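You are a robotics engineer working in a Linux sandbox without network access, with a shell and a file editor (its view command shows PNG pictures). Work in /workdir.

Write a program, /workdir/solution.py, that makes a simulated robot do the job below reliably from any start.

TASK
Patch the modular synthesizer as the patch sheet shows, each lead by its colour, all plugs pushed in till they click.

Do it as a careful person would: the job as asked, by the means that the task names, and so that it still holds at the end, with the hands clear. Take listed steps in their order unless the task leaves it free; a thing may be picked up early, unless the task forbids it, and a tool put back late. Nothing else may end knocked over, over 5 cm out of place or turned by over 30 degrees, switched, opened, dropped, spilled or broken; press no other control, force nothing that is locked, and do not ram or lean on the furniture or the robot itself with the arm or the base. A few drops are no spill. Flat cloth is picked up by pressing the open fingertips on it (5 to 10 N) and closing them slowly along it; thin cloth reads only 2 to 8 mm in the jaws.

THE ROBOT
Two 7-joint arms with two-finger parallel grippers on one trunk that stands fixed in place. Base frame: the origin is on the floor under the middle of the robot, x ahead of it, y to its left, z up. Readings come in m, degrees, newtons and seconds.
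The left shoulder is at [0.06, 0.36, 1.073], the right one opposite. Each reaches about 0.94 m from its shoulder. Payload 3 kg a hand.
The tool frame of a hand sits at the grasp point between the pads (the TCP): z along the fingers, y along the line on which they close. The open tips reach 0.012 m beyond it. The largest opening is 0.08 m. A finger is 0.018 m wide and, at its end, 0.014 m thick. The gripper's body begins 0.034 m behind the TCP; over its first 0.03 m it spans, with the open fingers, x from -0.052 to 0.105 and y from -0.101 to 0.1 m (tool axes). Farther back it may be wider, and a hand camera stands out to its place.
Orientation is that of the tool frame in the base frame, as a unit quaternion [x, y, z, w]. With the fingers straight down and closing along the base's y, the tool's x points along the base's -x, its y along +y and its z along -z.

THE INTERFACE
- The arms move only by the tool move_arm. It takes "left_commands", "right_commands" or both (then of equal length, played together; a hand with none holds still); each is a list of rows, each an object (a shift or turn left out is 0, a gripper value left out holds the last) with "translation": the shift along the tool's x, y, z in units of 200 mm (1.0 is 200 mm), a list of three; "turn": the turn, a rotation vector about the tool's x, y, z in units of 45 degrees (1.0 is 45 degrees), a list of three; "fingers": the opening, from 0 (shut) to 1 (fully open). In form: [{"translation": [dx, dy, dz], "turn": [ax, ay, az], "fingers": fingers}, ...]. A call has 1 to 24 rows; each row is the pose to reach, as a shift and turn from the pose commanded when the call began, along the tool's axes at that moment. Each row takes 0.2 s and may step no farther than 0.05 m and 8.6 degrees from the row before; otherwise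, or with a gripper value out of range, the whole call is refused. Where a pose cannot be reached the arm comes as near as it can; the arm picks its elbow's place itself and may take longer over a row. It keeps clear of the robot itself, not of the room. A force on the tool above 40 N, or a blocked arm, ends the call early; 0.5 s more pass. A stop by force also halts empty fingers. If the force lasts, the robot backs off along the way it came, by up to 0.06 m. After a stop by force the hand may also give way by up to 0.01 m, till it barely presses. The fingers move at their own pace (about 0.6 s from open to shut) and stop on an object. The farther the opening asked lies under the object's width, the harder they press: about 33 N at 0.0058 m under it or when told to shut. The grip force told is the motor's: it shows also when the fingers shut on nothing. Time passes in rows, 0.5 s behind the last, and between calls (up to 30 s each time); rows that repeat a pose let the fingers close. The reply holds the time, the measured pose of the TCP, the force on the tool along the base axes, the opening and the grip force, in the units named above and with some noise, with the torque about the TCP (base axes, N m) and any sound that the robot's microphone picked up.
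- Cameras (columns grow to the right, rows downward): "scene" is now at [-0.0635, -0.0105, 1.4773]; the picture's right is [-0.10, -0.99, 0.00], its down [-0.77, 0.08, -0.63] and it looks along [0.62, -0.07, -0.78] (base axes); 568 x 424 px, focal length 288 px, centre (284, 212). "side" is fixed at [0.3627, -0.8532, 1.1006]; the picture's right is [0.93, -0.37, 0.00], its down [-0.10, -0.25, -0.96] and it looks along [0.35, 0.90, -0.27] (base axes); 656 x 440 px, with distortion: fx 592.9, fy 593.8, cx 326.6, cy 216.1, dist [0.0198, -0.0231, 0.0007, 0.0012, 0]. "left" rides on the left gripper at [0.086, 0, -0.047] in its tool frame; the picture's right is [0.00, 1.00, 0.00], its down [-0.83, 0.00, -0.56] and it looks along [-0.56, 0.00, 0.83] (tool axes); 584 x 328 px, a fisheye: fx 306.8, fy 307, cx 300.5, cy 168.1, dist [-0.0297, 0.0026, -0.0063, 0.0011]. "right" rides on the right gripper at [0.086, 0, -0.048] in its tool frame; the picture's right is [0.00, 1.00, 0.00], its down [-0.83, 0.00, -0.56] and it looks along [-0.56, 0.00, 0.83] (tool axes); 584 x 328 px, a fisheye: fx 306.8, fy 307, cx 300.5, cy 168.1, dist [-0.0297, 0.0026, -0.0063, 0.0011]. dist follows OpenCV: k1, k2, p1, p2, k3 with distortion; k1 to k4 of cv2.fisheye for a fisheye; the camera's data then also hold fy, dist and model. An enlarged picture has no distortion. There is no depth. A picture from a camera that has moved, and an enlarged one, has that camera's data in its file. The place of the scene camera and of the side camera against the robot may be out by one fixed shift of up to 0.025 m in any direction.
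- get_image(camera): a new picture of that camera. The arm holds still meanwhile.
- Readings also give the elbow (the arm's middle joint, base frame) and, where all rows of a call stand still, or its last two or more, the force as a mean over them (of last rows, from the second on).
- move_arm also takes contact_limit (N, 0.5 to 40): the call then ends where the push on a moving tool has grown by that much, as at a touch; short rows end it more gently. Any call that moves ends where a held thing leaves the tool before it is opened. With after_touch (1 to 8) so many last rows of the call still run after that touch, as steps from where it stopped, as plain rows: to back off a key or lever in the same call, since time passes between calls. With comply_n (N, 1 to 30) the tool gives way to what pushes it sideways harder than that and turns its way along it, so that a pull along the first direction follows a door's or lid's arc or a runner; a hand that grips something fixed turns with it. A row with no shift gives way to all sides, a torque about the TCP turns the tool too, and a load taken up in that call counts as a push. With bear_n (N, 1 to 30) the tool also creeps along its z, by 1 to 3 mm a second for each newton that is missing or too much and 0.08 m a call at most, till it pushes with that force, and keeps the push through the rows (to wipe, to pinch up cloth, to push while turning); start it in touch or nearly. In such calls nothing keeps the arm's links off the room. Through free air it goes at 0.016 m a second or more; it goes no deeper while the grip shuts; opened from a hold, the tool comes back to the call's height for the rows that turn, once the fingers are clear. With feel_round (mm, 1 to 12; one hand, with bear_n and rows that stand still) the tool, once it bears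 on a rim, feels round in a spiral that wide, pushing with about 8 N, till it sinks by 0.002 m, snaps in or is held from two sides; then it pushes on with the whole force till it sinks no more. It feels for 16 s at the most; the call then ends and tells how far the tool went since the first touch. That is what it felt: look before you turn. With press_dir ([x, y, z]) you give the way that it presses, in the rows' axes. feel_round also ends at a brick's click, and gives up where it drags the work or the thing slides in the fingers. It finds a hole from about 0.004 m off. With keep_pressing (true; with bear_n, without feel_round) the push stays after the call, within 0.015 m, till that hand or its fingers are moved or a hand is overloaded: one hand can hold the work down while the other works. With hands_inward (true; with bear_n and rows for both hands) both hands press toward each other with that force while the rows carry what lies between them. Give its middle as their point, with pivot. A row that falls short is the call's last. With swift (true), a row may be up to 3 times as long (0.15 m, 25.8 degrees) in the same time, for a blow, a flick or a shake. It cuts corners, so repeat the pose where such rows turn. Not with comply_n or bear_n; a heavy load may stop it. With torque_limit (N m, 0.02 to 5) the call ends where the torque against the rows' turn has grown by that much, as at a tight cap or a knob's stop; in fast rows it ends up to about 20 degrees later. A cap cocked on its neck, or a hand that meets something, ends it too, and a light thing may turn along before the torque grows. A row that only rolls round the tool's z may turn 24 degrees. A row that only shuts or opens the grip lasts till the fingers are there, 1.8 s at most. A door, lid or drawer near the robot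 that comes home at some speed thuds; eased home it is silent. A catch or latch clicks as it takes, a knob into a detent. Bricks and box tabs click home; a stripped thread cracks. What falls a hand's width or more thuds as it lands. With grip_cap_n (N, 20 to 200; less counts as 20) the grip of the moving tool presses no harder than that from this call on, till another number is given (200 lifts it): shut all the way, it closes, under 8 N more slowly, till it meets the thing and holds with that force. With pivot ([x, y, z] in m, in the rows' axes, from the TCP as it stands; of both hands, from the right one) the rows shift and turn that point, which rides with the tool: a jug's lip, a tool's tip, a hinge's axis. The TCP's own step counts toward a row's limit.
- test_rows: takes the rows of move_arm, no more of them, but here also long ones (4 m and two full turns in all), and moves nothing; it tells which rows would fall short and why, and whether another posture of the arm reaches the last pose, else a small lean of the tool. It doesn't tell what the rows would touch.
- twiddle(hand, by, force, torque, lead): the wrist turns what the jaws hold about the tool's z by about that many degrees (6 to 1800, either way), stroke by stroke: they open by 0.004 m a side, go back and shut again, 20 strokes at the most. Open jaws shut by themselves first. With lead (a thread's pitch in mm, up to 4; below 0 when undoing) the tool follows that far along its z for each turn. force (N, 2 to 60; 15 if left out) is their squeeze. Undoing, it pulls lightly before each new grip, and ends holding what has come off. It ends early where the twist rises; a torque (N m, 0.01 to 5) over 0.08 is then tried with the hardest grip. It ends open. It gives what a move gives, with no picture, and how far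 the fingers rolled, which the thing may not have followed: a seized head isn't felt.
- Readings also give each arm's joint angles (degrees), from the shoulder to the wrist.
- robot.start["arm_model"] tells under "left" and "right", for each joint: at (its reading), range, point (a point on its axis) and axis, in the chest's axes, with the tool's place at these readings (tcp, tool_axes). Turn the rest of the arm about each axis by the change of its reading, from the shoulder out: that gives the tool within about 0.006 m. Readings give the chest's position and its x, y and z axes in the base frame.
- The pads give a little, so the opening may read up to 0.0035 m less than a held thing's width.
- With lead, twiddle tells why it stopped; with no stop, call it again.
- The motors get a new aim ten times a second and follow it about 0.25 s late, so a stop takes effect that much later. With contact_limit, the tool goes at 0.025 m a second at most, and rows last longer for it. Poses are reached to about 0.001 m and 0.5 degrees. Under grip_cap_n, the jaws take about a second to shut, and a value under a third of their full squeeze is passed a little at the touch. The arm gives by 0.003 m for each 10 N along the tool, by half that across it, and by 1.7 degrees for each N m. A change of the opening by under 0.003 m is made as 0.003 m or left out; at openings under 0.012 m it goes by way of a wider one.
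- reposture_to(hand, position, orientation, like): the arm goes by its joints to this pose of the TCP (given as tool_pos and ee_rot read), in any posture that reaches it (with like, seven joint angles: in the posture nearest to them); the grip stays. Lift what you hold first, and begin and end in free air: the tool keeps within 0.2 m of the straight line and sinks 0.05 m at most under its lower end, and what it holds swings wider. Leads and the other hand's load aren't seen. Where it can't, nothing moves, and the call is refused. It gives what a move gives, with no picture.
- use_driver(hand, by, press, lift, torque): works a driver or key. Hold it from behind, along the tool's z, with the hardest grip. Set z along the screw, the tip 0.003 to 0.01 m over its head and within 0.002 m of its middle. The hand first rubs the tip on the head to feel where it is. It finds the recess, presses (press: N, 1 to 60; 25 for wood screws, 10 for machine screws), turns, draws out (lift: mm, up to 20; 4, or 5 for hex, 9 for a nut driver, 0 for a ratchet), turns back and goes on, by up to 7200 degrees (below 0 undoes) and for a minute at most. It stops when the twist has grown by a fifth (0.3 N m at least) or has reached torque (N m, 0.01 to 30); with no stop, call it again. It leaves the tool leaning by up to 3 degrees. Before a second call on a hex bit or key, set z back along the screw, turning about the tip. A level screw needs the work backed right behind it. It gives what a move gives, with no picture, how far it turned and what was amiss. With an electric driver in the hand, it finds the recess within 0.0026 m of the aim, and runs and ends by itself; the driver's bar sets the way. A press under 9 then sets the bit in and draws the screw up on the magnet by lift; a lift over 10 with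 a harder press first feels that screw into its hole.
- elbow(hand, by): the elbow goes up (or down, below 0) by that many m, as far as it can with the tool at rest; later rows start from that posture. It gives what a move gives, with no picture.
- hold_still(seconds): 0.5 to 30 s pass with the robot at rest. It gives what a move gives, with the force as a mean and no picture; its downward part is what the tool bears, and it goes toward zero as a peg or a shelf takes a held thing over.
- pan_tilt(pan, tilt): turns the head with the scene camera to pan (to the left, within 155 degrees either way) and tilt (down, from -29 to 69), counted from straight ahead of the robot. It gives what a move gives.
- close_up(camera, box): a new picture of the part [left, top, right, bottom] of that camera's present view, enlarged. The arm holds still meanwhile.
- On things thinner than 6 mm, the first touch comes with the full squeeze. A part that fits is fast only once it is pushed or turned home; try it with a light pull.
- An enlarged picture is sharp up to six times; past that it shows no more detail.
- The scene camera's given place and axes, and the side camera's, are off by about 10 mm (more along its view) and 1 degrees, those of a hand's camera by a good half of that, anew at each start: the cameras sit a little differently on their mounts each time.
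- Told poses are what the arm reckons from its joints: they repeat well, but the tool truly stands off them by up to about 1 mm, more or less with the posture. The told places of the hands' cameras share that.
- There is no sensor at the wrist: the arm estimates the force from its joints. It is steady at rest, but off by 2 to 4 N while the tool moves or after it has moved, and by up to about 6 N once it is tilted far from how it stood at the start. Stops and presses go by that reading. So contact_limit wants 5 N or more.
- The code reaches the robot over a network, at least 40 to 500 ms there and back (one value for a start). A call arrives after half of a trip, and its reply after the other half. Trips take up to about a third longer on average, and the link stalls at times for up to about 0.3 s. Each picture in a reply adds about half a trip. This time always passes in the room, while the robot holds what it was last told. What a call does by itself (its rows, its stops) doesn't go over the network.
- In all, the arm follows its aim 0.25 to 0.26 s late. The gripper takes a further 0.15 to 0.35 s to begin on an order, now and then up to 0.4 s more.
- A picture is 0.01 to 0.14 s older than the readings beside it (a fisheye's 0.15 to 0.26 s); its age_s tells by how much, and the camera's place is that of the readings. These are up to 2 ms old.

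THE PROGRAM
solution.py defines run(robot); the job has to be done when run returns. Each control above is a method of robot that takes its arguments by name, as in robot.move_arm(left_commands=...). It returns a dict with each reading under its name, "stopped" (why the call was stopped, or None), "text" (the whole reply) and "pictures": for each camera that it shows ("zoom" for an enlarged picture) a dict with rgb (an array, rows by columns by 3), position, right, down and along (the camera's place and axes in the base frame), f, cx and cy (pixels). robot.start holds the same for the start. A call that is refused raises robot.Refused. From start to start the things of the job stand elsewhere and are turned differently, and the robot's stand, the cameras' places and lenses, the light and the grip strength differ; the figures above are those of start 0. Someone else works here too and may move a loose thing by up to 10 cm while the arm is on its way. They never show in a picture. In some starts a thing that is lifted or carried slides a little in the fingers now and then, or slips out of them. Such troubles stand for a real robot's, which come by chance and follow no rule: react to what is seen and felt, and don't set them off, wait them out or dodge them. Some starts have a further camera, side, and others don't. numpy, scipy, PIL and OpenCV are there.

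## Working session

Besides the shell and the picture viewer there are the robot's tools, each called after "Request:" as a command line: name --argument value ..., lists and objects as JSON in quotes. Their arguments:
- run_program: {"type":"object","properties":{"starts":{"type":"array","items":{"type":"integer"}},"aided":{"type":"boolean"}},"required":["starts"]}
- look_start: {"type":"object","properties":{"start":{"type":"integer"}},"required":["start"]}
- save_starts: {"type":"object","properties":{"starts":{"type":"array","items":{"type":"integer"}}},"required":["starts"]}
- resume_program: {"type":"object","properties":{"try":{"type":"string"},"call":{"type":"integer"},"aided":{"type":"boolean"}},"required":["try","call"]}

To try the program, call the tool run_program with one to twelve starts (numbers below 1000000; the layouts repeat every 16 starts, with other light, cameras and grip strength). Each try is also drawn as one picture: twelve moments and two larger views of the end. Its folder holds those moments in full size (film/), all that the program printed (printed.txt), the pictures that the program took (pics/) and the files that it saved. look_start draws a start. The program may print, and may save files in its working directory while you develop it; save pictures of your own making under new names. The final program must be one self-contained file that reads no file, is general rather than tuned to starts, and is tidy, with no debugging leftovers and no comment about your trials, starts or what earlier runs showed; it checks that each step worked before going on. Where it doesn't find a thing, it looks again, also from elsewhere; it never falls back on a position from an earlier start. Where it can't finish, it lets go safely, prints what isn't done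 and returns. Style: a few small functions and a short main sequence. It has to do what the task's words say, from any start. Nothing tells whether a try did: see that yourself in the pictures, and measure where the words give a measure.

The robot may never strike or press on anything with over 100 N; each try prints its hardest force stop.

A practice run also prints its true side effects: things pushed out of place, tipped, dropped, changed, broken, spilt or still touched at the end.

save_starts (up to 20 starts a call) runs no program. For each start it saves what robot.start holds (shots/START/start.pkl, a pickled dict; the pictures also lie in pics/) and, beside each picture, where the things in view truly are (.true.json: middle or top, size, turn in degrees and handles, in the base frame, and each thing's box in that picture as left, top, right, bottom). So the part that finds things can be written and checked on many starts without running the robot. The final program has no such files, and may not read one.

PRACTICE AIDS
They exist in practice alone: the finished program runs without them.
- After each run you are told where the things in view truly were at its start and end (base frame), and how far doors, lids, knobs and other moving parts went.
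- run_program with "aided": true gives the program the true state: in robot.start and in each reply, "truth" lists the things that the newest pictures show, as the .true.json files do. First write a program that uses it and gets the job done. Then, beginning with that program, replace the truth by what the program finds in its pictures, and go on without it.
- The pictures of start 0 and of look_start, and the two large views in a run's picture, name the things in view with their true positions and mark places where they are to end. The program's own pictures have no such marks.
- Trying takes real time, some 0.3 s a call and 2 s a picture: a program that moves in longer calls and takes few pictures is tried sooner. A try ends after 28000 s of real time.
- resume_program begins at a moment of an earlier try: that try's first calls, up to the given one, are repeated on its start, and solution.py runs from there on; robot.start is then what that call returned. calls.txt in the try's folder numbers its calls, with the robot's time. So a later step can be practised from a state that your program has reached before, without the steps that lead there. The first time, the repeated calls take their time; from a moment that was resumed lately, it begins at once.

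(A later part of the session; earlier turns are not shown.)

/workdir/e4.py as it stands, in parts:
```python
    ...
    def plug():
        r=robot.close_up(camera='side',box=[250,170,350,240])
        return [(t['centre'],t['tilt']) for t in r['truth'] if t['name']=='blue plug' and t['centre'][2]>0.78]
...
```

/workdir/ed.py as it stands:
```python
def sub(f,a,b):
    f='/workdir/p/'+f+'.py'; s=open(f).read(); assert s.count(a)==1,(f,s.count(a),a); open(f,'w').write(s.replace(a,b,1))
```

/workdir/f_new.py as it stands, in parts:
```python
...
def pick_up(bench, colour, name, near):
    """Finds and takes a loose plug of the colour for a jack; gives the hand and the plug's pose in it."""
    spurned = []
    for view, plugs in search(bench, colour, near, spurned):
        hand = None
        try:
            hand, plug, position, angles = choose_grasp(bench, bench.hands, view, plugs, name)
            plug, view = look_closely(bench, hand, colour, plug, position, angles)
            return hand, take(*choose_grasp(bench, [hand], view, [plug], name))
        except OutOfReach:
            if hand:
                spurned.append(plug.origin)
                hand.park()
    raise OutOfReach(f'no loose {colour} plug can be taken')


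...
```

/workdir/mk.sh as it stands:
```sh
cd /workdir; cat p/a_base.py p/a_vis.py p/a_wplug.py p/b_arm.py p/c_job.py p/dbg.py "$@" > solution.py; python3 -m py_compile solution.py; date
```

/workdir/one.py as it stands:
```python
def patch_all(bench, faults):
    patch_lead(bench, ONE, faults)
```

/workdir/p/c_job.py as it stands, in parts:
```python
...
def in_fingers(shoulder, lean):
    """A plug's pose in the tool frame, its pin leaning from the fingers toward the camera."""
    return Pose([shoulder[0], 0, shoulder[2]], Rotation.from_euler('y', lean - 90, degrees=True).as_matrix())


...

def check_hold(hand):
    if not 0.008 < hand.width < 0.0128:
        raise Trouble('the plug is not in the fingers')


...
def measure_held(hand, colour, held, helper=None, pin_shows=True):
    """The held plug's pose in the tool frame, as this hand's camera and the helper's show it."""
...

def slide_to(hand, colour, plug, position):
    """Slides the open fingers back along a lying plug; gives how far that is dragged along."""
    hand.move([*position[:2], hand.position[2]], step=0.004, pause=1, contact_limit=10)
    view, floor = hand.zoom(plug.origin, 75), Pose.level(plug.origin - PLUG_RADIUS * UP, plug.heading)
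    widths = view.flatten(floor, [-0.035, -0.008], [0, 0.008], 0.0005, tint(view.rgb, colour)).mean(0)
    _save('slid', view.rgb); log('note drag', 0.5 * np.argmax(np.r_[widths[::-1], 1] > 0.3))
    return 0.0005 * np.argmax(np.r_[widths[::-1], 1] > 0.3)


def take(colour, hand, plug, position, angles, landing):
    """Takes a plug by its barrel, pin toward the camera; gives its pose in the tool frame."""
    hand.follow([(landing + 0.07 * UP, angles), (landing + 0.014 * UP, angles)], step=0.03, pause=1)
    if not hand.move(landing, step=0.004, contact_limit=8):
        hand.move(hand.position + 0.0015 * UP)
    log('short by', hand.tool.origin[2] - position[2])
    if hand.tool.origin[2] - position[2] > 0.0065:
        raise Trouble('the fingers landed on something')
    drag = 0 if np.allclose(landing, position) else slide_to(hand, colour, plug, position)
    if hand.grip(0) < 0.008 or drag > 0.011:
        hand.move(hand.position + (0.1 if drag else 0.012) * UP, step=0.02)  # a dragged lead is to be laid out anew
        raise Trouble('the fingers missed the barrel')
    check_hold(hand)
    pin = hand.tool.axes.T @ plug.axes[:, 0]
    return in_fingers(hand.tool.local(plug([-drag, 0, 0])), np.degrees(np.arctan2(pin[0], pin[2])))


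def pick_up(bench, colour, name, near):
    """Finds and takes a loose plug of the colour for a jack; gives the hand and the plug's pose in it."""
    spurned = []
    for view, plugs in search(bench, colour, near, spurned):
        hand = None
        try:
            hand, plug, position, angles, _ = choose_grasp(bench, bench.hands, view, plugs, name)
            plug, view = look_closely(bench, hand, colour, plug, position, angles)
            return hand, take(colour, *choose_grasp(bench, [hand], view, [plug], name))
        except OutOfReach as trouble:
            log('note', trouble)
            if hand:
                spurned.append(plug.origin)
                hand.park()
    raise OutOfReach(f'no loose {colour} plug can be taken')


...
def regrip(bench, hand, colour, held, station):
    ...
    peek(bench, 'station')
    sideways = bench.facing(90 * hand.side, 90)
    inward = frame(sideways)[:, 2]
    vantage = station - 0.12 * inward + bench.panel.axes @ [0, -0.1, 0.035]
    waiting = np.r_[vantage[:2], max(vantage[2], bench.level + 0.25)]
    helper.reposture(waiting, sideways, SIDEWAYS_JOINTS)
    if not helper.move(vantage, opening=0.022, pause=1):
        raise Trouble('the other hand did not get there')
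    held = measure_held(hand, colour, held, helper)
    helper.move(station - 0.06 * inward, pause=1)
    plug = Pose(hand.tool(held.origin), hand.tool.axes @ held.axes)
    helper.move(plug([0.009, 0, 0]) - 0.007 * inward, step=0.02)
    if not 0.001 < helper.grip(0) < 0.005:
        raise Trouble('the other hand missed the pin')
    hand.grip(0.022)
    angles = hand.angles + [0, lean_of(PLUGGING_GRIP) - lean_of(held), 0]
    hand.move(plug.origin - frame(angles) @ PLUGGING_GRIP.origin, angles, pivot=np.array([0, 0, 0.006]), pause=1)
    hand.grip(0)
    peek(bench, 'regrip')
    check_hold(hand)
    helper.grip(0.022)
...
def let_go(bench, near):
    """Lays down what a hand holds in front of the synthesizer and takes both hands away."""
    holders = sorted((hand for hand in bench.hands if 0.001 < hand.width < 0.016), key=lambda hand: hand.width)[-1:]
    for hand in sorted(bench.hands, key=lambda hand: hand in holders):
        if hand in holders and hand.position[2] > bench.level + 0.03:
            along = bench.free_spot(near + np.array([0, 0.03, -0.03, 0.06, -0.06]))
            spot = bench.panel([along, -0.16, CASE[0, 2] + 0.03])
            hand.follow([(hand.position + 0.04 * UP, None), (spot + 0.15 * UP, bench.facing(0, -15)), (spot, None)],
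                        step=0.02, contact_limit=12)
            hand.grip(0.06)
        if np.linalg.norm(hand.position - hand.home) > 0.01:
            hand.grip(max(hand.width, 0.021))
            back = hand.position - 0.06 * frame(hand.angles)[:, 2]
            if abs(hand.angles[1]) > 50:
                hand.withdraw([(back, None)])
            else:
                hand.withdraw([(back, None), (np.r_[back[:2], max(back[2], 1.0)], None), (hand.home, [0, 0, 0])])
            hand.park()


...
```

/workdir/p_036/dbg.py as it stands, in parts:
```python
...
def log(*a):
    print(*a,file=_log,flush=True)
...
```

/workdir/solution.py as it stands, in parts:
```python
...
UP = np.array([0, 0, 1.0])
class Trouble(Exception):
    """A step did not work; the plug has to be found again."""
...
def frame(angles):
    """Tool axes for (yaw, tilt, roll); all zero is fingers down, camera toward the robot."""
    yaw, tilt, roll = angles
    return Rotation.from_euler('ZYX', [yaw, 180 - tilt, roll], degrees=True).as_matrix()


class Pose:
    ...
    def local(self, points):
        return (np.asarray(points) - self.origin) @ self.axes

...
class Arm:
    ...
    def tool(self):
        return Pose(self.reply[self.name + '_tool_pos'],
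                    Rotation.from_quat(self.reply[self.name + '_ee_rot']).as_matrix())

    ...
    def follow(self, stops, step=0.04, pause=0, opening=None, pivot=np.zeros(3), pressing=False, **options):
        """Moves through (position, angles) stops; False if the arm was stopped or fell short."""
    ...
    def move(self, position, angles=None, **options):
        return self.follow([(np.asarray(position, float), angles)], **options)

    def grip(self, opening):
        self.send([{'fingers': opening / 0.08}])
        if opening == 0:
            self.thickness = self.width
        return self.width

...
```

View /workdir/v/m.png

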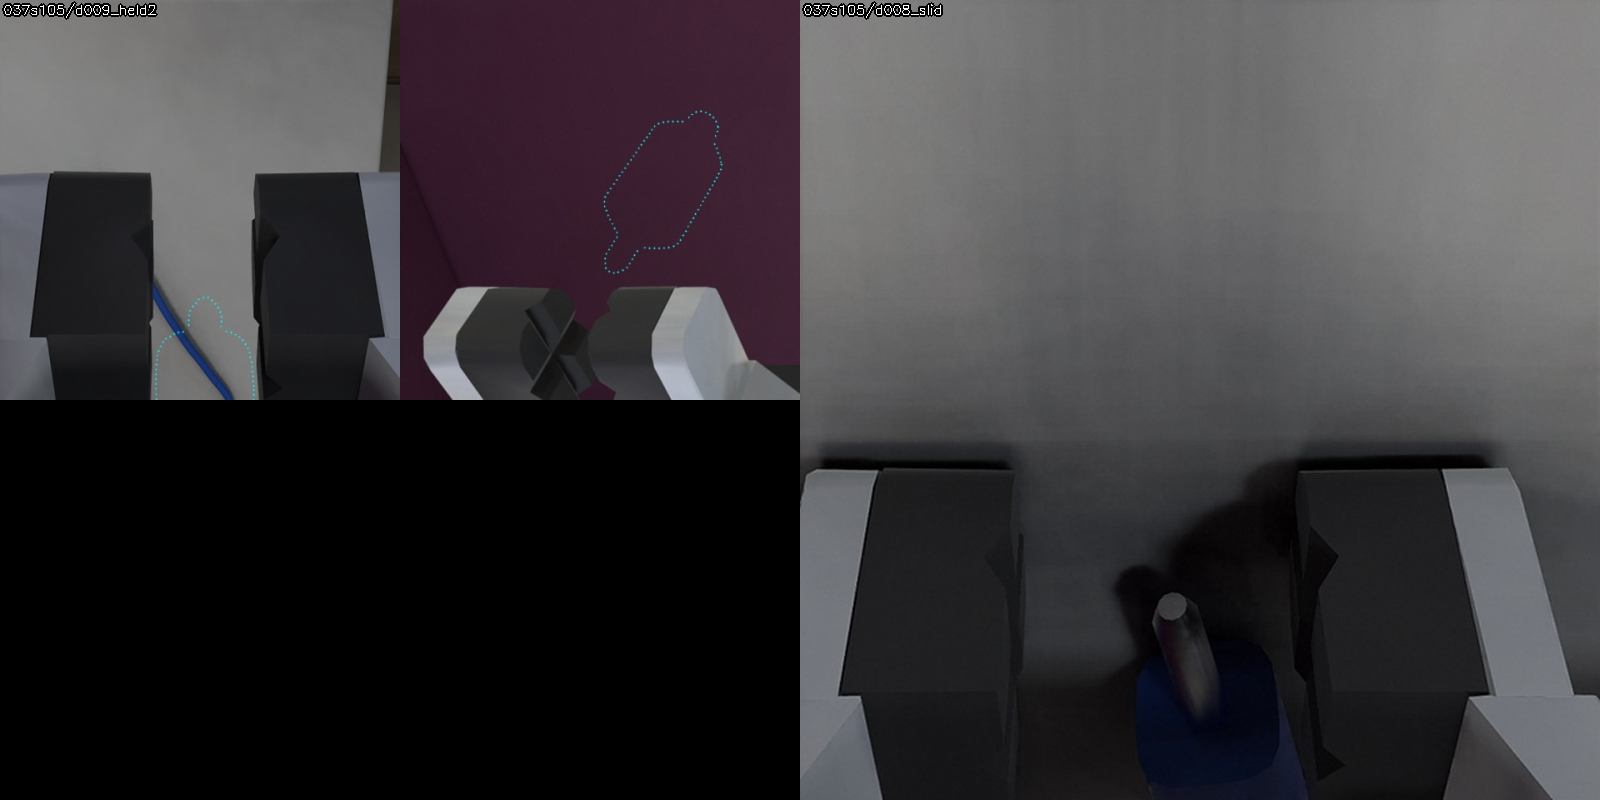

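```bash
cd /workdir && cat > hq.py <<'E'
import glob,re,numpy as np
rows=[]
for f in sorted(glob.glob('runs/0[23][0-9]_*/log.txt')):
    if f<'runs/024': continue
    L=open(f).read().split('\n'); first=True
    for i,l in enumerate(L):
        if l.startswith('====='): k=0
        m=re.match(r'show (\d+) held (\S+) \[(.*?)\] (\S+) \[(.*?)\]',l)
        if m:
            two=bool(glob.glob(f[:-7]+'d%03d_held2.jpg'%int(m[1])))
            k+=two
            rows.append((f[5:-8],int(m[1]),k if two else 0,float(m[2]),*map(float,m[3].split()),float(m[4])))
for kind in (1,2,0):
    r=[x for x in rows if x[2]==kind]
    q=np.array([x[3] for x in r]); print(kind,len(r),np.percentile(q,[0,0.5,1,2,5,50]))
    print('  low',[(x[0],x[1],x[3]) for x in sorted(r,key=lambda x:x[3])[:8]])
r=[x for x in rows if x[2]==1]
def out(x):
    a=np.radians(x[7]); return max(x[4]+4*np.sin(a)-9, x[6]+4*np.cos(a)-12)
print([(x[0],x[1],x[4],x[6],x[7],round(out(x),1)) for x in sorted(r,key=out)[:12]])
E
python3 hq.py; grep -h -A3 "note slide" runs/036_*/log.txt | grep -c . ; grep -h -E "^note drag|^TROUBLE" runs/036_*/log.txt | sort | uniq -c
```

```text
1 722 [0.       0.153845 0.30226  0.49594  0.58945  0.7625  ]
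  low [('037_start105', 9, 0.0), ('030_start69', 57, 0.077), ('028_start49', 18, 0.089), ('030_start66', 83, 0.1), ('036_start92', 17, 0.189), ('033_start76', 14, 0.212), ('024_start33', 9, 0.218), ('032_start86', 4, 0.301)]
2 719 [0.287   0.38385 0.4224  0.4846  0.6246  0.801  ]
  low [('036_start102', 25, 0.287), ('036_start102', 11, 0.305), ('036_start102', 104, 0.353), ('033_start76', 15, 0.375), ('036_start88', 83, 0.39), ('036_start88', 18, 0.393), ('036_start102', 68, 0.397), ('036_start102', 81, 0.417)]
0 2098 [0.      0.05161 0.13597 0.30194 0.488   0.915  ]
  low [('024_start40', 248, 0.0), ('024_start40', 249, 0.0), ('024_start40', 250, 0.0), ('024_start40', 254, 0.0), ('024_start40', 255, 0.0), ('024_start40', 256, 0.0), ('024_start43', 49, 0.0), ('024_start43', 50, 0.0)]
[('037_start105', 9, -27.0, 10.5, 87.9, np.float64(-1.4)), ('034_start76', 7, -2.5, 10.7, 77.2, np.float64(-0.4)), ('028_start44', 109, 4.0, 10.3, 70.7, np.float64(-0.4)), ('032_start86', 4, 4.1, 11.2, 75.8, np.float64(0.2)), ('036_start92', 58, 5.0, 11.9, 84.6, np.float64(0.3)), ('030_start70', 53, 6.3, 11.4, 85.3, np.float64(1.3)), ('036_start92', 38, 6.6, 9.7, 84.9, np.float64(1.6)), ('028_start54', 82, 6.9, 11.2, 74.0, np.float64(1.7)), ('030_start75', 75, 7.2, 12.5, 72.8, np.float64(2.0)), ('028_start44', 32, 6.0, 12.5, 67.6, np.float64(2.0)), ('028_start55', 17, 6.6, 13.5, 82.2, np.float64(2.0)), ('024_start43', 66, 7.3, 12.0, 73.7, np.float64(2.1))]
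49
      5 TROUBLE the lead has to be laid out anew
      1 TROUBLE the plug is not in the fingers
      1 note drag 14.5
      1 note drag 15.0
      1 note drag 18.5
      1 note drag 19.5
      1 note drag 31.5
      1 note drag 4.5
```

```bash
cd /workdir && for s in "034_start76 7" "028_start44 109" "032_start86 4" "036_start92 58" "030_start69 57" "028_start49 18" "030_start66 83" "036_start92 17"; do set -- $s; echo "## $s"; grep -A5 "^show $2 held" runs/$1/log.txt | sed "s/\['stops so far[^]]*N'\]//; s/ q \[.*el \[[^]]*\]//" | cut -c1-170; done; echo; grep -h -E "^note (slide|drag)|^TROUBLE" runs/03[2-6]_*/log.txt | uniq | tr '\n' ';'
```

```text
## 034_start76 7
show 7 held 0.307 [-2.5 -0.5 10.7] 77.2 [11.2 -0.5 13.8] 0.0101 [-0.024  0.078]
    ok  left t=1017.4 at [0.5757, 0.0622, 1.0739] F [0.3, 0.3, -2.0] w 0.0221  [-97.0, 90.0, 0.0]
    ok  left t=1019.0 at [0.571, 0.0226, 1.0769] F [1.5, 9.0, -1.1] w 0.0221  [-97.0, 90.0, 0.0]
    ok  left t=1020.3 at [0.5694, 0.022, 1.0775] F [-3.0, 9.5, -0.7] w 0.0  grip
TROUBLE the other hand missed the pin
scene 8 trouble
## 028_start44 109
show 109 held 0.876 [ 4.   0.4 10.3] 70.7 [17.2  0.3 14.9] 0.0102 [ 0.02  -0.033]
    ok  left t=1266.8 at [0.5745, 0.0612, 1.0736] F [-3.8, -2.3, -2.6] w 0.0221  [-97.0, 90.0, 0.0]
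    ok  left t=1267.9 at [0.5707, 0.0166, 1.0728] F [-3.0, 0.3, -3.5] w 0.0221  [-97.0, 90.0, 0.0]
    ok  left t=1269.1 at [0.5708, 0.0163, 1.0729] F [-5.6, 2.3, -2.6] w 0.0023  grip
    ok  right t=1270.3 at [0.5671, -0.0078, 1.0824] F [1.8, -3.2, 1.9] w 0.0221  grip
    ok  right t=1272.5 at [0.5663, -0.0223, 1.0733] F [-1.5, -1.6, 3.1] w 0.0221  [-97.0, -63.0, 0.0]
## 032_start86 4
show 4 held 0.301 [ 4.1 -0.9 11.2] 75.8 [17.7 -0.4 14.7] 0.0099 [-0.629 -0.1  ]
    ok  left t=999.4 at [0.5853, -0.0377, 1.0734] F [8.1, 6.4, 3.0] w 0.0223  [-94.0, 90.0, 0.0]
    ok  left t=1000.8 at [0.5824, -0.0895, 1.0765] F [6.9, 8.4, 3.4] w 0.0223  [-94.0, 90.0, 0.0]
    ok  left t=1002.2 at [0.5826, -0.0891, 1.0763] F [7.9, 8.8, 3.4] w 0.0018  grip
    ok  right t=1003.6 at [0.581, -0.1143, 1.0812] F [0.4, -4.3, 2.5] w 0.0218  grip
    ok  right t=1006.1 at [0.5796, -0.1261, 1.0668] F [1.1, 0.8, 0.8] w 0.0218  [-94.0, -81.0, 0.0]
## 036_start92 58
show 58 held 0.568 [ 5.   0.3 11.9] 84.6 [18.9 -0.1 13.2] 0.01 [ 0.059 -0.036]
    ok  left t=683.5 at [0.6036, -0.037, 0.9142] F [2.3, -1.4, 1.2] w 0.0224  [-97.0, 90.0, 0.0]
    ok  left t=684.8 at [0.5999, -0.0819, 0.9136] F [2.0, -0.6, 1.4] w 0.0224  [-97.0, 90.0, 0.0]
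    ok  left t=686.0 at [0.5993, -0.0816, 0.9133] F [-0.1, -0.5, 1.3] w 0.0024  grip
    ok  right t=687.2 at [0.5958, -0.1048, 0.9227] F [1.1, 0.1, -0.4] w 0.0219  grip
    ok  right t=689.6 at [0.5955, -0.1192, 0.9086] F [0.9, 0.4, 1.5] w 0.0219  [-97.0, -72.0, 0.0]
## 030_start69 57
show 57 held 0.077 [ 7.5 -0.7  9.6] 94.8 [21.4 -0.9  8.4] 0.0099 [-0.353  0.047]
    ok  left t=719.2 at [0.6196, -0.1087, 0.9138] F [0.6, -1.6, -1.7] w 0.0223  [-83.0, 90.0, 0.0]
    ok  left t=720.6 at [0.6251, -0.1537, 0.9155] F [1.1, -3.0, 0.6] w 0.0223  [-83.0, 90.0, 0.0]
    ok  left t=722.0 at [0.6251, -0.1546, 0.9158] F [4.4, -2.7, 0.5] w 0.0022  grip
    ok  right t=723.4 at [0.6281, -0.1778, 0.9232] F [0.4, -1.0, 0.9] w 0.0217  grip
    ok  right t=726.4 at [0.6297, -0.191, 0.9105] F [0.5, 1.0, 1.7] w 0.0217  [-83.0, -75.0, 0.0]
## 028_start49 18
show 18 held 0.089 [10.3 -0.2 18.1] 79.9 [24.1 -0.2 20.5] 0.0099 [-1.256 -0.117]
    ok  left t=235.0 at [0.579, -0.0138, 1.0739] F [3.3, -1.2, 4.0] w 0.0218  [-93.0, 90.0, 0.0]
    ok  left t=236.2 at [0.5766, -0.0588, 1.0793] F [2.2, 0.4, 4.7] w 0.0218  [-93.0, 90.0, 0.0]
    ok  left t=237.3 at [0.576, -0.059, 1.0792] F [2.0, -0.4, 5.0] w 0.0097  grip
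TROUBLE the other hand missed the pin
scene 19 trouble
## 030_start66 83
show 83 held 0.1 [10.3  0.1 10.6] 86.5 [24.2 -0.4 11.4] 0.01 [ 0.283 -0.057]
    ok  left t=884.1 at [0.6291, 0.0397, 0.9141] F [1.3, 1.1, -0.6] w 0.0224  [-93.0, 90.0, 0.0]
    ok  left t=885.2 at [0.6277, -0.0071, 0.9115] F [3.3, 0.1, -0.4] w 0.0224  [-93.0, 90.0, 0.0]
    ok  left t=886.4 at [0.6273, -0.0073, 0.9115] F [1.4, -0.1, 0.0] w 0.0024  grip
    ok  right t=887.5 at [0.6258, -0.0338, 0.9214] F [0.3, -0.6, -1.1] w 0.0219  grip
    ok  right t=890.1 at [0.6256, -0.0438, 0.9111] F [0.0, -0.6, -0.4] w 0.0219  [-93.0, -66.0, 0.0]
## 036_start92 17
show 17 held 0.189 [11.9 -0.4  9.2] 85.1 [25.8 -0.8 10.4] 0.01 [-0.218  0.059]
    ok  left t=246.5 at [0.5692, 0.0114, 1.0739] F [1.9, -0.4, 1.1] w 0.0224  [-97.0, 90.0, 0.0]
    ok  left t=247.7 at [0.5638, -0.0328, 1.0764] F [2.6, -1.0, 0.1] w 0.0224  [-97.0, 90.0, 0.0]
    ok  left t=248.9 at [0.564, -0.0331, 1.0765] F [2.8, -1.3, 0.5] w 0.0024  grip
    ok  right t=250.1 at [0.5612, -0.0622, 1.0798] F [0.9, 0.8, -0.3] w 0.0221  grip
    ok  right t=252.7 at [0.5601, -0.0696, 1.0693] F [0.6, 1.2, 1.4] w 0.0221  [-97.0, -77.0, 0.0]

note slide 0.04;TROUBLE the plug is not in the fingers;note slide 0.04;note drag -24.5;note drag -23.5;note drag -18.0;note drag -15.5;TROUBLE the other hand missed the pin;note slide 0.045;note drag 29.0;TROUBLE the lead has to be laid out anew;note slide 0.045;note drag 19.5;TROUBLE the lead has to be laid out anew;note slide 0.045;note drag 4.5;TROUBLE the plug is not in the fingers;note slide 0.045;note drag 14.5;TROUBLE the lead has to be laid out anew;note slide 0.06;note drag 18.5;TROUBLE the lead has to be laid out anew;note slide 0.045;note drag 15.0;TROUBLE the lead has to be laid out anew;note slide 0.045;note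 drag 31.5;TROUBLE the lead has to be laid out anew;
```

```bash
cd /workdir && for f in runs/03[3-6]_*/log.txt; do grep -B6 -A2 "^note drag" $f | grep -E "^grasp|^note drag|left|right|short" | sed "s/\['stops so far[^]]*N'\]//; s/ q \[.*el \[[^]]*\]//; s/the force on the tool changed.*got//" | cut -c1-170; done; grep -n -A12 "^def frame" p/a_base.py
```

```text
grasp 7.7 right [ 0.7137 -0.2906  0.7542] [-70.  -8.   0.]
    ok  right t=984.3 at [0.7004, -0.2535, 0.7678] F [0.2, -0.5, 0.5] w 0.02  [-70.0, -8.0, 0.0]
    ok  right t=986.1 at [0.7002, -0.2531, 0.754] F [-0.5, -1.9, 0.0] w 0.02  [-70.0, -8.0, 0.0]
short by -0.00016478651725593263
    ok  right t=989.2 at [0.714, -0.2904, 0.7541] F [-0.8, -0.8, 1.0] w 0.02  [-70.0, -8.0, 0.0]
note drag -24.5
    ok  right t=992.2 at [0.7216, -0.3136, 0.7547] F [-0.1, 0.0, 0.7] w 0.02  [-70.0, -8.0, 0.0]
note drag -23.5
    ok  right t=995.1 at [0.7299, -0.3355, 0.7543] F [-0.6, -1.4, 0.8] w 0.02  [-70.0, -8.0, 0.0]
note drag -18.0
    ok  right t=997.8 at [0.7357, -0.3531, 0.7547] F [-1.0, 0.0, -0.8] w 0.02  [-70.0, -8.0, 0.0]
note drag -15.5
    ok  right t=999.9 at [0.7357, -0.353, 0.7547] F [-1.2, 0.0, -0.8] w 0.0101  grip
grasp 8.4 right [ 0.7154 -0.295   0.7543] [-70.  -9.   0.]
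    ok  right t=985.8 at [0.7006, -0.2525, 0.7689] F [-0.7, -1.6, 0.5] w 0.02  [-70.0, -9.0, 0.0]
    ok  right t=987.4 at [0.6999, -0.2532, 0.7539] F [1.4, -0.1, -0.1] w 0.02  [-70.0, -9.0, 0.0]
short by -0.0004267200358668566
    ok  right t=990.9 at [0.7153, -0.2951, 0.7541] F [-0.8, 0.2, -1.1] w 0.02  [-70.0, -9.0, 0.0]
note drag 29.0
    ok  right t=992.9 at [0.7152, -0.295, 0.754] F [-0.8, 0.2, -1.2] w 0.002  grip
    ok  right t=995.0 at [0.7154, -0.2949, 0.8544] F [-0.5, -0.8, -1.4] w 0.002  [-70.0, -9.0, 0.0]
grasp 7.2 right [ 0.6957 -0.4058  0.7551] [-79. -16.   0.]
    ok  right t=963.6 at [0.6866, -0.3624, 0.7692] F [1.7, 0.3, -0.8] w 0.0199  [-79.0, -16.0, 0.0]
    ok  right t=965.4 at [0.6872, -0.3613, 0.755] F [0.3, -0.5, -0.6] w 0.0199  [-79.0, -16.0, 0.0]
short by -7.459495537953664e-05
    ok  right t=968.7 at [0.6955, -0.4057, 0.755] F [-0.8, 0.9, -3.4] w 0.0199  [-79.0, -16.0, 0.0]
note drag 19.5
    ok  right t=970.4 at [0.6954, -0.4056, 0.7549] F [-0.9, 0.9, -3.5] w 0.0103  grip
    ok  right t=972.1 at [0.6953, -0.4059, 0.8542] F [1.9, -2.2, -2.8] w 0.0103  [-79.0, -16.0, 0.0]
grasp 12.7 left [0.6257 0.354  0.7536] [110.  -4.   0.]
    ok  left t=1277.1 at [0.6494, 0.3159, 0.7674] F [-0.6, -0.2, -0.5] w 0.0201  [110.0, -4.0, 0.0]
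    ok  left t=1278.8 at [0.6502, 0.3161, 0.7545] F [-0.8, -0.6, 1.8] w 0.0201  [110.0, -4.0, 0.0]
short by 0.0009116774445812048
    BAD left t=1281.3 at [0.6375, 0.3347, 0.7545] F [-1.5, 0.9, 1.9] w 0.0201 ["stopped in row 8 (left hand): "] [110.0, -4.0, 0.0]
note drag 4.5
    ok  left t=1283.8 at [0.6386, 0.3345, 0.7546] F [0.1, 0.1, 2.3] w 0.002  grip
grasp 9.0 right [ 0.6951 -0.41    0.7551] [-82. -17.   0.]
    ok  right t=864.8 at [0.6888, -0.3654, 0.7694] F [0.1, -0.7, 1.1] w 0.0198  [-82.0, -17.0, 0.0]
    ok  right t=866.2 at [0.6889, -0.3651, 0.7547] F [0.9, -1.2, 1.8] w 0.0198  [-82.0, -17.0, 0.0]
short by -0.00038014152107679333
    ok  right t=869.4 at [0.6953, -0.4099, 0.7548] F [-1.0, 0.3, -0.4] w 0.0198  [-82.0, -17.0, 0.0]
note drag 14.5
    ok  right t=870.7 at [0.6953, -0.4098, 0.7548] F [-0.9, 0.3, -0.3] w 0.0102  grip
    ok  right t=872.3 at [0.6949, -0.4101, 0.8547] F [0.5, 0.0, -0.4] w 0.0102  [-82.0, -17.0, 0.0]
grasp 13.8 left [0.6471 0.3669 0.7551] [108. -17.   0.]
    ok  left t=1237.4 at [0.6771, 0.315, 0.7691] F [1.8, 0.9, 1.0] w 0.0199  [108.0, -17.0, 0.0]
    ok  left t=1239.1 at [0.677, 0.3145, 0.7554] F [1.8, -0.7, 2.3] w 0.0199  [108.0, -17.0, 0.0]
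short by 0.00032818886041663387
    ok  left t=1243.3 at [0.6474, 0.3668, 0.7552] F [1.3, -0.3, 0.5] w 0.0199  [108.0, -17.0, 0.0]
note drag 18.5
    ok  left t=1245.3 at [0.6474, 0.3668, 0.7552] F [1.0, 0.3, 1.6] w 0.0101  grip
    ok  left t=1247.1 at [0.6468, 0.3667, 0.8553] F [1.4, -0.1, 0.0] w 0.0101  [108.0, -17.0, 0.0]
grasp 12.3 left [0.6473 0.3652 0.7551] [119. -18.   0.]
    ok  left t=1034.9 at [0.6693, 0.3264, 0.7693] F [1.5, 3.8, -0.8] w 0.0199  [119.0, -18.0, 0.0]
    ok  left t=1036.3 at [0.6694, 0.3257, 0.7553] F [-0.9, 1.8, -2.1] w 0.0199  [119.0, -18.0, 0.0]
short by 0.00018413289404928257
    ok  left t=1039.5 at [0.6472, 0.3648, 0.7549] F [2.1, 1.7, -1.7] w 0.0199  [119.0, -18.0, 0.0]
note drag 15.0
    ok  left t=1040.8 at [0.6472, 0.3648, 0.7549] F [2.1, 1.6, -1.6] w 0.0101  grip
    ok  left t=1042.4 at [0.6472, 0.3657, 0.8555] F [-0.5, 1.6, -0.6] w 0.0101  [119.0, -18.0, 0.0]
grasp 8.4 right [ 0.7136 -0.2971  0.7547] [-73. -13.   0.]
    ok  right t=910.4 at [0.7006, -0.2545, 0.7693] F [0.2, 0.6, -0.5] w 0.02  [-73.0, -13.0, 0.0]
    ok  right t=911.8 at [0.7003, -0.2544, 0.755] F [0.7, 0.2, 0.3] w 0.02  [-73.0, -13.0, 0.0]
short by 0.00028256185579511595
    ok  right t=915.0 at [0.7139, -0.2969, 0.7548] F [0.0, 1.5, -0.7] w 0.02  [-73.0, -13.0, 0.0]
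note drag 31.5
    ok  right t=916.4 at [0.7139, -0.2969, 0.7549] F [-0.1, 1.5, -0.6] w 0.0022  grip
    ok  right t=918.0 at [0.7129, -0.297, 0.8544] F [0.8, -0.3, -1.1] w 0.0022  [-73.0, -13.0, 0.0]
67:def frame(angles):
68-    """Tool axes for (yaw, tilt, roll); all zero is fingers down, camera toward the robot."""
69-    yaw, tilt, roll = angles
70-    return Rotation.from_euler('ZYX', [yaw, 180 - tilt, roll], degrees=True).as_matrix()
71-
72-
73-class Pose:
74-    """A rigid frame; calling it takes its own points to the outer frame."""
75-
76-    def __init__(self, origin, axes):
77-        self.origin, self.axes = np.asarray(origin, float), np.asarray(axes, float)
78-
79-    @classmethod
```

```bash
cd /workdir && python3 - <<'E'
from ed import sub
import re
s=open('p/c_job.py').read()
a=s.index('def slide_to('); b=s.index('def pick_up(')
s=s[:a]+'''def slide_to(hand, position):
    """Slides the open fingers back along a lying plug; where they catch, they go on a little higher."""
    for _ in range(3):
        if hand.move([*position[:2], hand.position[2]], step=0.004, pause=1, contact_limit=10):
            return
        hand.move(hand.position + 0.002 * UP)


def take(hand, plug, position, angles, landing):
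    """Takes a plug by its barrel, pin toward the camera; gives its pose in the tool frame.

    A plug that the fingers slid to has been pushed along, so it is only lifted, to be laid out anew.
    """
    hand.follow([(landing + 0.07 * UP, angles), (landing + 0.014 * UP, angles)], step=0.03, pause=1)
    if not hand.move(landing, step=0.004, contact_limit=8):
        hand.move(hand.position + 0.0015 * UP)
    log('short by', hand.tool.origin[2] - position[2])
    if hand.tool.origin[2] - position[2] > 0.0065:
        raise Trouble('the fingers landed on something')
    sliding = not np.allclose(landing, position)
    if sliding:
        slide_to(hand, position)
    hand.grip(0)
    if sliding or not holds_plug(hand):
        hand.move(hand.position + (0.1 if sliding else 0.012) * UP, step=0.02)
        raise Trouble('the plug has to be taken anew')
    pin = hand.tool.axes.T @ plug.axes[:, 0]
    return in_fingers(hand.tool.local(plug.origin), np.degrees(np.arctan2(pin[0], pin[2])))


'''+s[b:]
open('p/c_job.py','w').write(s)
sub('c_job','return hand, take(colour, *choose_grasp','return hand, take(*choose_grasp')
sub('c_job','''def check_hold(hand):
    if not 0.008 < hand.width < 0.0128:
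''','''def holds_plug(hand):
    return 0.008 < hand.width < 0.0128 and not hand.reply['stopped']  # a stop halts empty fingers at any width


def check_hold(hand):
    if not holds_plug(hand):
''')
sub('c_job','''    held = measure_held(hand, colour, held, helper)
    helper.move(station - 0.06 * inward, pause=1)
''','''    held = measure_held(hand, colour, held, helper)
    if held.origin[0] < 0.003:
        raise Trouble('the pin does not stick out of the fingers')
    helper.move(station - 0.06 * inward, pause=1)
''')
sub('c_job','''step=0.02)
    if not 0.001 < helper.grip(0) < 0.005:
''','''step=0.02, contact_limit=12)
    if helper.reply['stopped'] or not 0.001 < helper.grip(0) < 0.005:
''')
E
sh mk.sh x.py r.py one.py; python3 -m py_compile solution.py
```

```text
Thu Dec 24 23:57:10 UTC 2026
```

Request:
resume_program --try "036_start105" --call 611

```text
start 105: the program ran to its end; ended at 1594 s after 150 calls; force stops 0; side effects: none; picture: runs/038_start105/film.png
truly, at the start (base frame, m): yellow patch lead middle [0.713, 0.365, 0.743]; yellow plug middle [0.69, 0.272, 0.745], turned -68.0 degrees; yellow plug middle [0.651, 0.292, 0.745], turned -171.0 degrees; green patch lead middle [0.637, -0.193, 0.743]; green plug middle [0.576, -0.119, 0.745], turned 67.0 degrees; green plug middle [0.615, -0.1, 0.745], turned 171.0 degrees; red patch lead middle [0.795, 0.474, 0.743]; red plug middle [0.842, 0.391, 0.745], turned -124.0 degrees; red plug middle [0.799, 0.378, 0.745], turned -124.0 degrees; blue patch lead middle [0.682, 0.455, 0.743]; blue plug middle [0.714, 0.364, 0.746], turned 96.0 degrees; blue plug middle [0.67, 0.36, 0.745], turned -12.0 degrees; orange patch lead middle [0.687, -0.294, 0.743]; orange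 plug middle [0.614, -0.231, 0.745], turned 177.0 degrees; orange plug middle [0.651, -0.207, 0.746], turned -61.0 degrees; purple patch lead middle [0.704, -0.039, 0.743]
truly, at the end (base frame, m): yellow patch lead middle [0.84, 0.155, 0.826]; yellow plug middle [0.793, 0.128, 0.804], turned 5.0 degrees; yellow plug middle [0.792, 0.212, 0.804], turned -17.0 degrees; green patch lead middle [0.804, 0.058, 0.84]; green plug middle [0.76, 0.0, 0.804], turned 29.0 degrees; green plug middle [0.758, 0.127, 0.804], turned -92.0 degrees; red patch lead middle [0.837, 0.118, 0.82]; red plug middle [0.794, 0.085, 0.804], turned 23.0 degrees; red plug middle [0.793, 0.176, 0.804], turned -24.0 degrees; blue patch lead middle [0.797, 0.17, 0.845]; blue plug middle [0.755, 0.26, 0.804], turned -50.0 degrees; blue plug middle [0.758, 0.085, 0.804], turned -179.0 degrees; orange patch lead middle [0.775, -0.018, 0.818]; orange plug middle [0.796, -0.047, 0.804], turned -26.0 degrees; orange plug middle [0.795, 0.049, 0.804], turned 156.0 degrees; purple patch lead middle [0.824, -0.009, 0.821]
All plugs are in.
```

```bash
cd /workdir && grep -v "^state" runs/038_start105/log.txt | sed "s/\['stops so far[^]]*N'\]//; s/ q \[.*el \[[^]]*\]//; s/the force on the tool changed.*got//" | cut -c1-200 | head -75 | grep -v "^show\|^scene"
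```

```text
===== blue LFO TRIANGLE 0 1253.5
    ok  right t=1254.8 at [0.6891, -0.0717, 0.9991] F [0.3, 1.9, -1.9] w 0.0  [36.0, 20.0, -0.0]
    ok  left t=1261.8 at [0.631, 0.2866, 1.0142] F [1.3, 0.4, 0.2] w 0.0  [1.0, 3.0, 0.0]
search blue [(1.14, [-0.082, -0.155, -0.048], -59), (1.1, [-0.091, -0.13, -0.048], -59), (0.67, [-0.071, -0.149, -0.048], -59), (0.67, [-0.078, -0.129, -0.048], -69)]
grasp 9.9 left [0.6255 0.3548 0.755 ] [109. -15.   0.]
note slide 0.045
    ok  left t=1273.8 at [0.5872, 0.3422, 0.8849] F [0.5, -0.3, 0.7] w 0.0201  [109.0, -15.0, 0.0]
    ok  left t=1276.8 at [0.6256, 0.3544, 0.8249] F [-1.2, -1.0, 0.4] w 0.0201  [109.0, -15.0, 0.0]
grasp 12.3 left [0.6256 0.3537 0.7536] [110.  -4.   0.]
note slide 0.045
    ok  left t=1283.2 at [0.6502, 0.3156, 0.768] F [0.9, -0.7, 1.0] w 0.0201  [110.0, -4.0, 0.0]
    ok  left t=1285.0 at [0.6501, 0.3158, 0.7542] F [0.9, 0.3, 2.7] w 0.0201  [110.0, -4.0, 0.0]
short by 0.0006087234015526022
    BAD left t=1286.5 at [0.6482, 0.3174, 0.7543] F [-0.1, 0.6, 3.1] w 0.0199 ["stopped in row 2 (left hand): "] [110.0, -4.0, 0.0]
    ok  left t=1287.7 at [0.6495, 0.3167, 0.7552] F [0.5, -0.6, -0.6] w 0.0201  [110.0, -4.0, 0.0]
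    ok  left t=1291.0 at [0.6262, 0.3538, 0.7553] F [0.5, -1.5, -0.2] w 0.0201  [110.0, -4.0, 0.0]
    ok  left t=1292.6 at [0.6261, 0.3538, 0.7551] F [0.6, -1.4, -0.2] w 0.01  grip
    ok  left t=1294.5 at [0.6255, 0.3537, 0.8546] F [0.5, -0.1, 0.3] w 0.0099  [110.0, -4.0, 0.0]
TROUBLE the plug has to be taken anew
    ok  left t=1319.0 at [0.6361, -0.0002, 0.7702] F [-1.2, 0.2, 1.5] w 0.0099  [1.0, -15.0, 0.0]
    ok  left t=1321.0 at [0.6362, -0.0002, 0.7703] F [-1.1, 0.2, 1.5] w 0.0602  grip
    ok  left t=1322.2 at [0.6362, -0.0002, 0.7703] F [-1.2, 0.1, 1.3] w 0.0602  grip
    ok  left t=1351.0 at [0.4617, 0.4215, 1.0592] F [1.0, -1.0, -0.4] w 0.0602  [0.0, 0.0, 0.0]
    ok  right t=1353.3 at [0.5488, -0.1991, 1.0598] F [0.1, 1.5, -2.0] w 0.0  [0.0, 10.0, 0.0]
    ok  left t=1357.7 at [0.5494, 0.1994, 1.0603] F [-0.1, -0.7, 0.6] w 0.0  [0.0, 10.0, 0.0]
    ok  left t=1363.8 at [0.7002, 0.1978, 0.9354] F [0.2, -0.2, 0.2] w 0.0  [1.0, 10.0, 0.0]
    ok  left t=1365.9 at [0.6996, 0.1974, 1.0004] F [1.1, -1.3, -1.5] w 0.0  [1.0, 10.0, 0.0]
    ok  right t=1372.2 at [0.7057, -0.0613, 0.9358] F [-0.4, 1.2, -1.0] w 0.0  [1.0, 10.0, 0.0]
note tracked 0.0008 [4, 1] 0.7
    ok  right t=1374.4 at [0.7061, -0.0616, 1.0001] F [-0.5, 1.0, -1.9] w 0.0  [1.0, 10.0, 0.0]
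    ok  left t=1380.1 at [0.6554, 0.2385, 0.9818] F [0.1, 0.0, 0.6] w 0.0  [1.0, 20.0, 0.0]
    ok  left t=1382.6 at [0.6662, 0.2375, 0.923] F [-0.6, 0.4, -0.3] w 0.0  [1.0, 20.0, 0.0]
inspect 4 LFO TRIANGLE 0 {'LFO TRIANGLE': inf}
    ok  left t=1385.7 at [0.6697, 0.062, 0.9225] F [-0.3, -0.6, -0.3] w 0.0  [1.0, 20.0, 0.0]
inspect 5 FILTER CV 0 {'FILTER CV': None}
    ok  left t=1388.7 at [0.6865, 0.0111, 0.9226] F [1.8, -0.9, 1.3] w 0.0  [36.0, 20.0, 0.0]
inspect 6 FILTER CV 35 {'FILTER CV': inf}
===== blue LFO TRIANGLE 0 1390.9
    ok  left t=1392.3 at [0.6877, 0.0118, 1.0002] F [2.1, -0.7, -0.7] w 0.0  [36.0, 20.0, 0.0]
    ok  left t=1396.5 at [0.6304, 0.2868, 1.0141] F [0.4, -0.7, -0.9] w 0.0  [1.0, 3.0, 0.0]
search blue [(1.11, [0.264, -0.178, -0.048], -149), (1.1, [0.072, -0.109, -0.048], 111), (0.72, [0.061, -0.115, -0.048], 111), (0.67, [0.233, -0.114, -0.048], 21)]
grasp 1.5 left [ 0.6292 -0.0012  0.7533] [31. -2.  0.]
    ok  left t=1407.2 at [0.6089, 0.0327, 0.8832] F [0.9, -0.7, -0.6] w 0.0201  [31.0, -2.0, 0.0]
    ok  left t=1410.0 at [0.6288, -0.001, 0.8232] F [-0.4, -0.2, 0.6] w 0.0201  [31.0, -2.0, 0.0]
grasp 0.9 left [ 0.6302 -0.0004  0.7547] [ 36. -12.   0.]
    ok  left t=1415.0 at [0.6303, -0.0004, 0.7691] F [0.2, -0.9, -0.4] w 0.0201  [36.0, -12.0, 0.0]
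    ok  left t=1416.8 at [0.6308, -0.0, 0.7555] F [1.4, 0.5, 2.0] w 0.0199  [36.0, -12.0, 0.0]
short by 0.0008042640932298672
    ok  left t=1418.3 at [0.631, -0.0005, 0.7554] F [1.8, -1.9, 2.6] w 0.0114  grip
spot 0.06
    ok  left t=1422.1 at [0.6264, -0.0, 1.0738] F [-1.1, -0.7, -0.7] w 0.0114  [76.0, -25.0, 0.0]
    ok  left t=1424.3 at [0.6041, 0.1166, 1.0792] F [-1.9, 0.1, 0.2] w 0.0114  [91.0, -30.0, 0.0]
    ok  right t=1430.2 at [0.507, -0.0221, 1.1091] F [0.1, -2.6, 0.3] w 0.0219  [91.0, 90.0, 0.0]
    ok  right t=1434.6 at [0.6057, 0.0396, 1.074] F [-0.6, -0.6, -0.3] w 0.0219  [91.0, 90.0, 0.0]
    ok  right t=1437.2 at [0.6056, 0.0825, 1.0774] F [0.0, -1.9, 0.0] w 0.0219  [91.0, 90.0, 0.0]
    ok  right t=1438.8 at [0.6055, 0.0823, 1.0775] F [-0.5, -1.9, 0.0] w 0.0022  grip
    ok  left t=1440.3 at [0.6041, 0.1163, 1.0789] F [-1.9, -0.3, 2.6] w 0.0224  grip
    ok  left t=1442.9 at [0.6052, 0.1187, 1.069] F [-2.3, -0.7, 0.6] w 0.0224  [91.0, -78.0, 0.0]
    ok  left t=1444.4 at [0.6047, 0.1187, 1.069] F [-3.3, -0.1, 0.6] w 0.0116  grip
    ok  right t=1446.0 at [0.6055, 0.0825, 1.0775] F [0.1, -1.7, 0.0] w 0.0223  grip
    ok  right t=1448.5 at [0.5069, -0.0219, 1.109] F [-0.3, -2.4, -0.5] w 0.0223  [91.0, 90.0, 0.0]
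    ok  left t=1458.2 at [0.6041, 0.1377, 1.0741] F [0.0, -0.8, 1.1] w 0.0116  [61.0, -10.0, 0.0]
    ok  left t=1466.5 at [0.7562, 0.2594, 0.8688] F [-0.6, -1.2, 0.2] w 0.0116  [-24.0, 25.0, 0.0]
    ok  left t=1468.0 at [0.757, 0.2597, 0.8702] F [-1.1, -0.9, 0.0] w 0.0116  [-24.0, 25.0, 0.0]
jack LFO TRIANGLE True 3 [-0.5677  0.6326 -0.0621]
    ok  left t=1471.1 at [0.7572, 0.2589, 0.8329] F [-0.7, -0.1, 1.0] w 0.0116  [-24.0, 24.0, 0.0]
    ok  left t=1472.8 at [0.7575, 0.2587, 0.8268] F [0.0, -1.2, 3.2] w 0.0116  [-24.0, 24.0, 0.0]
```

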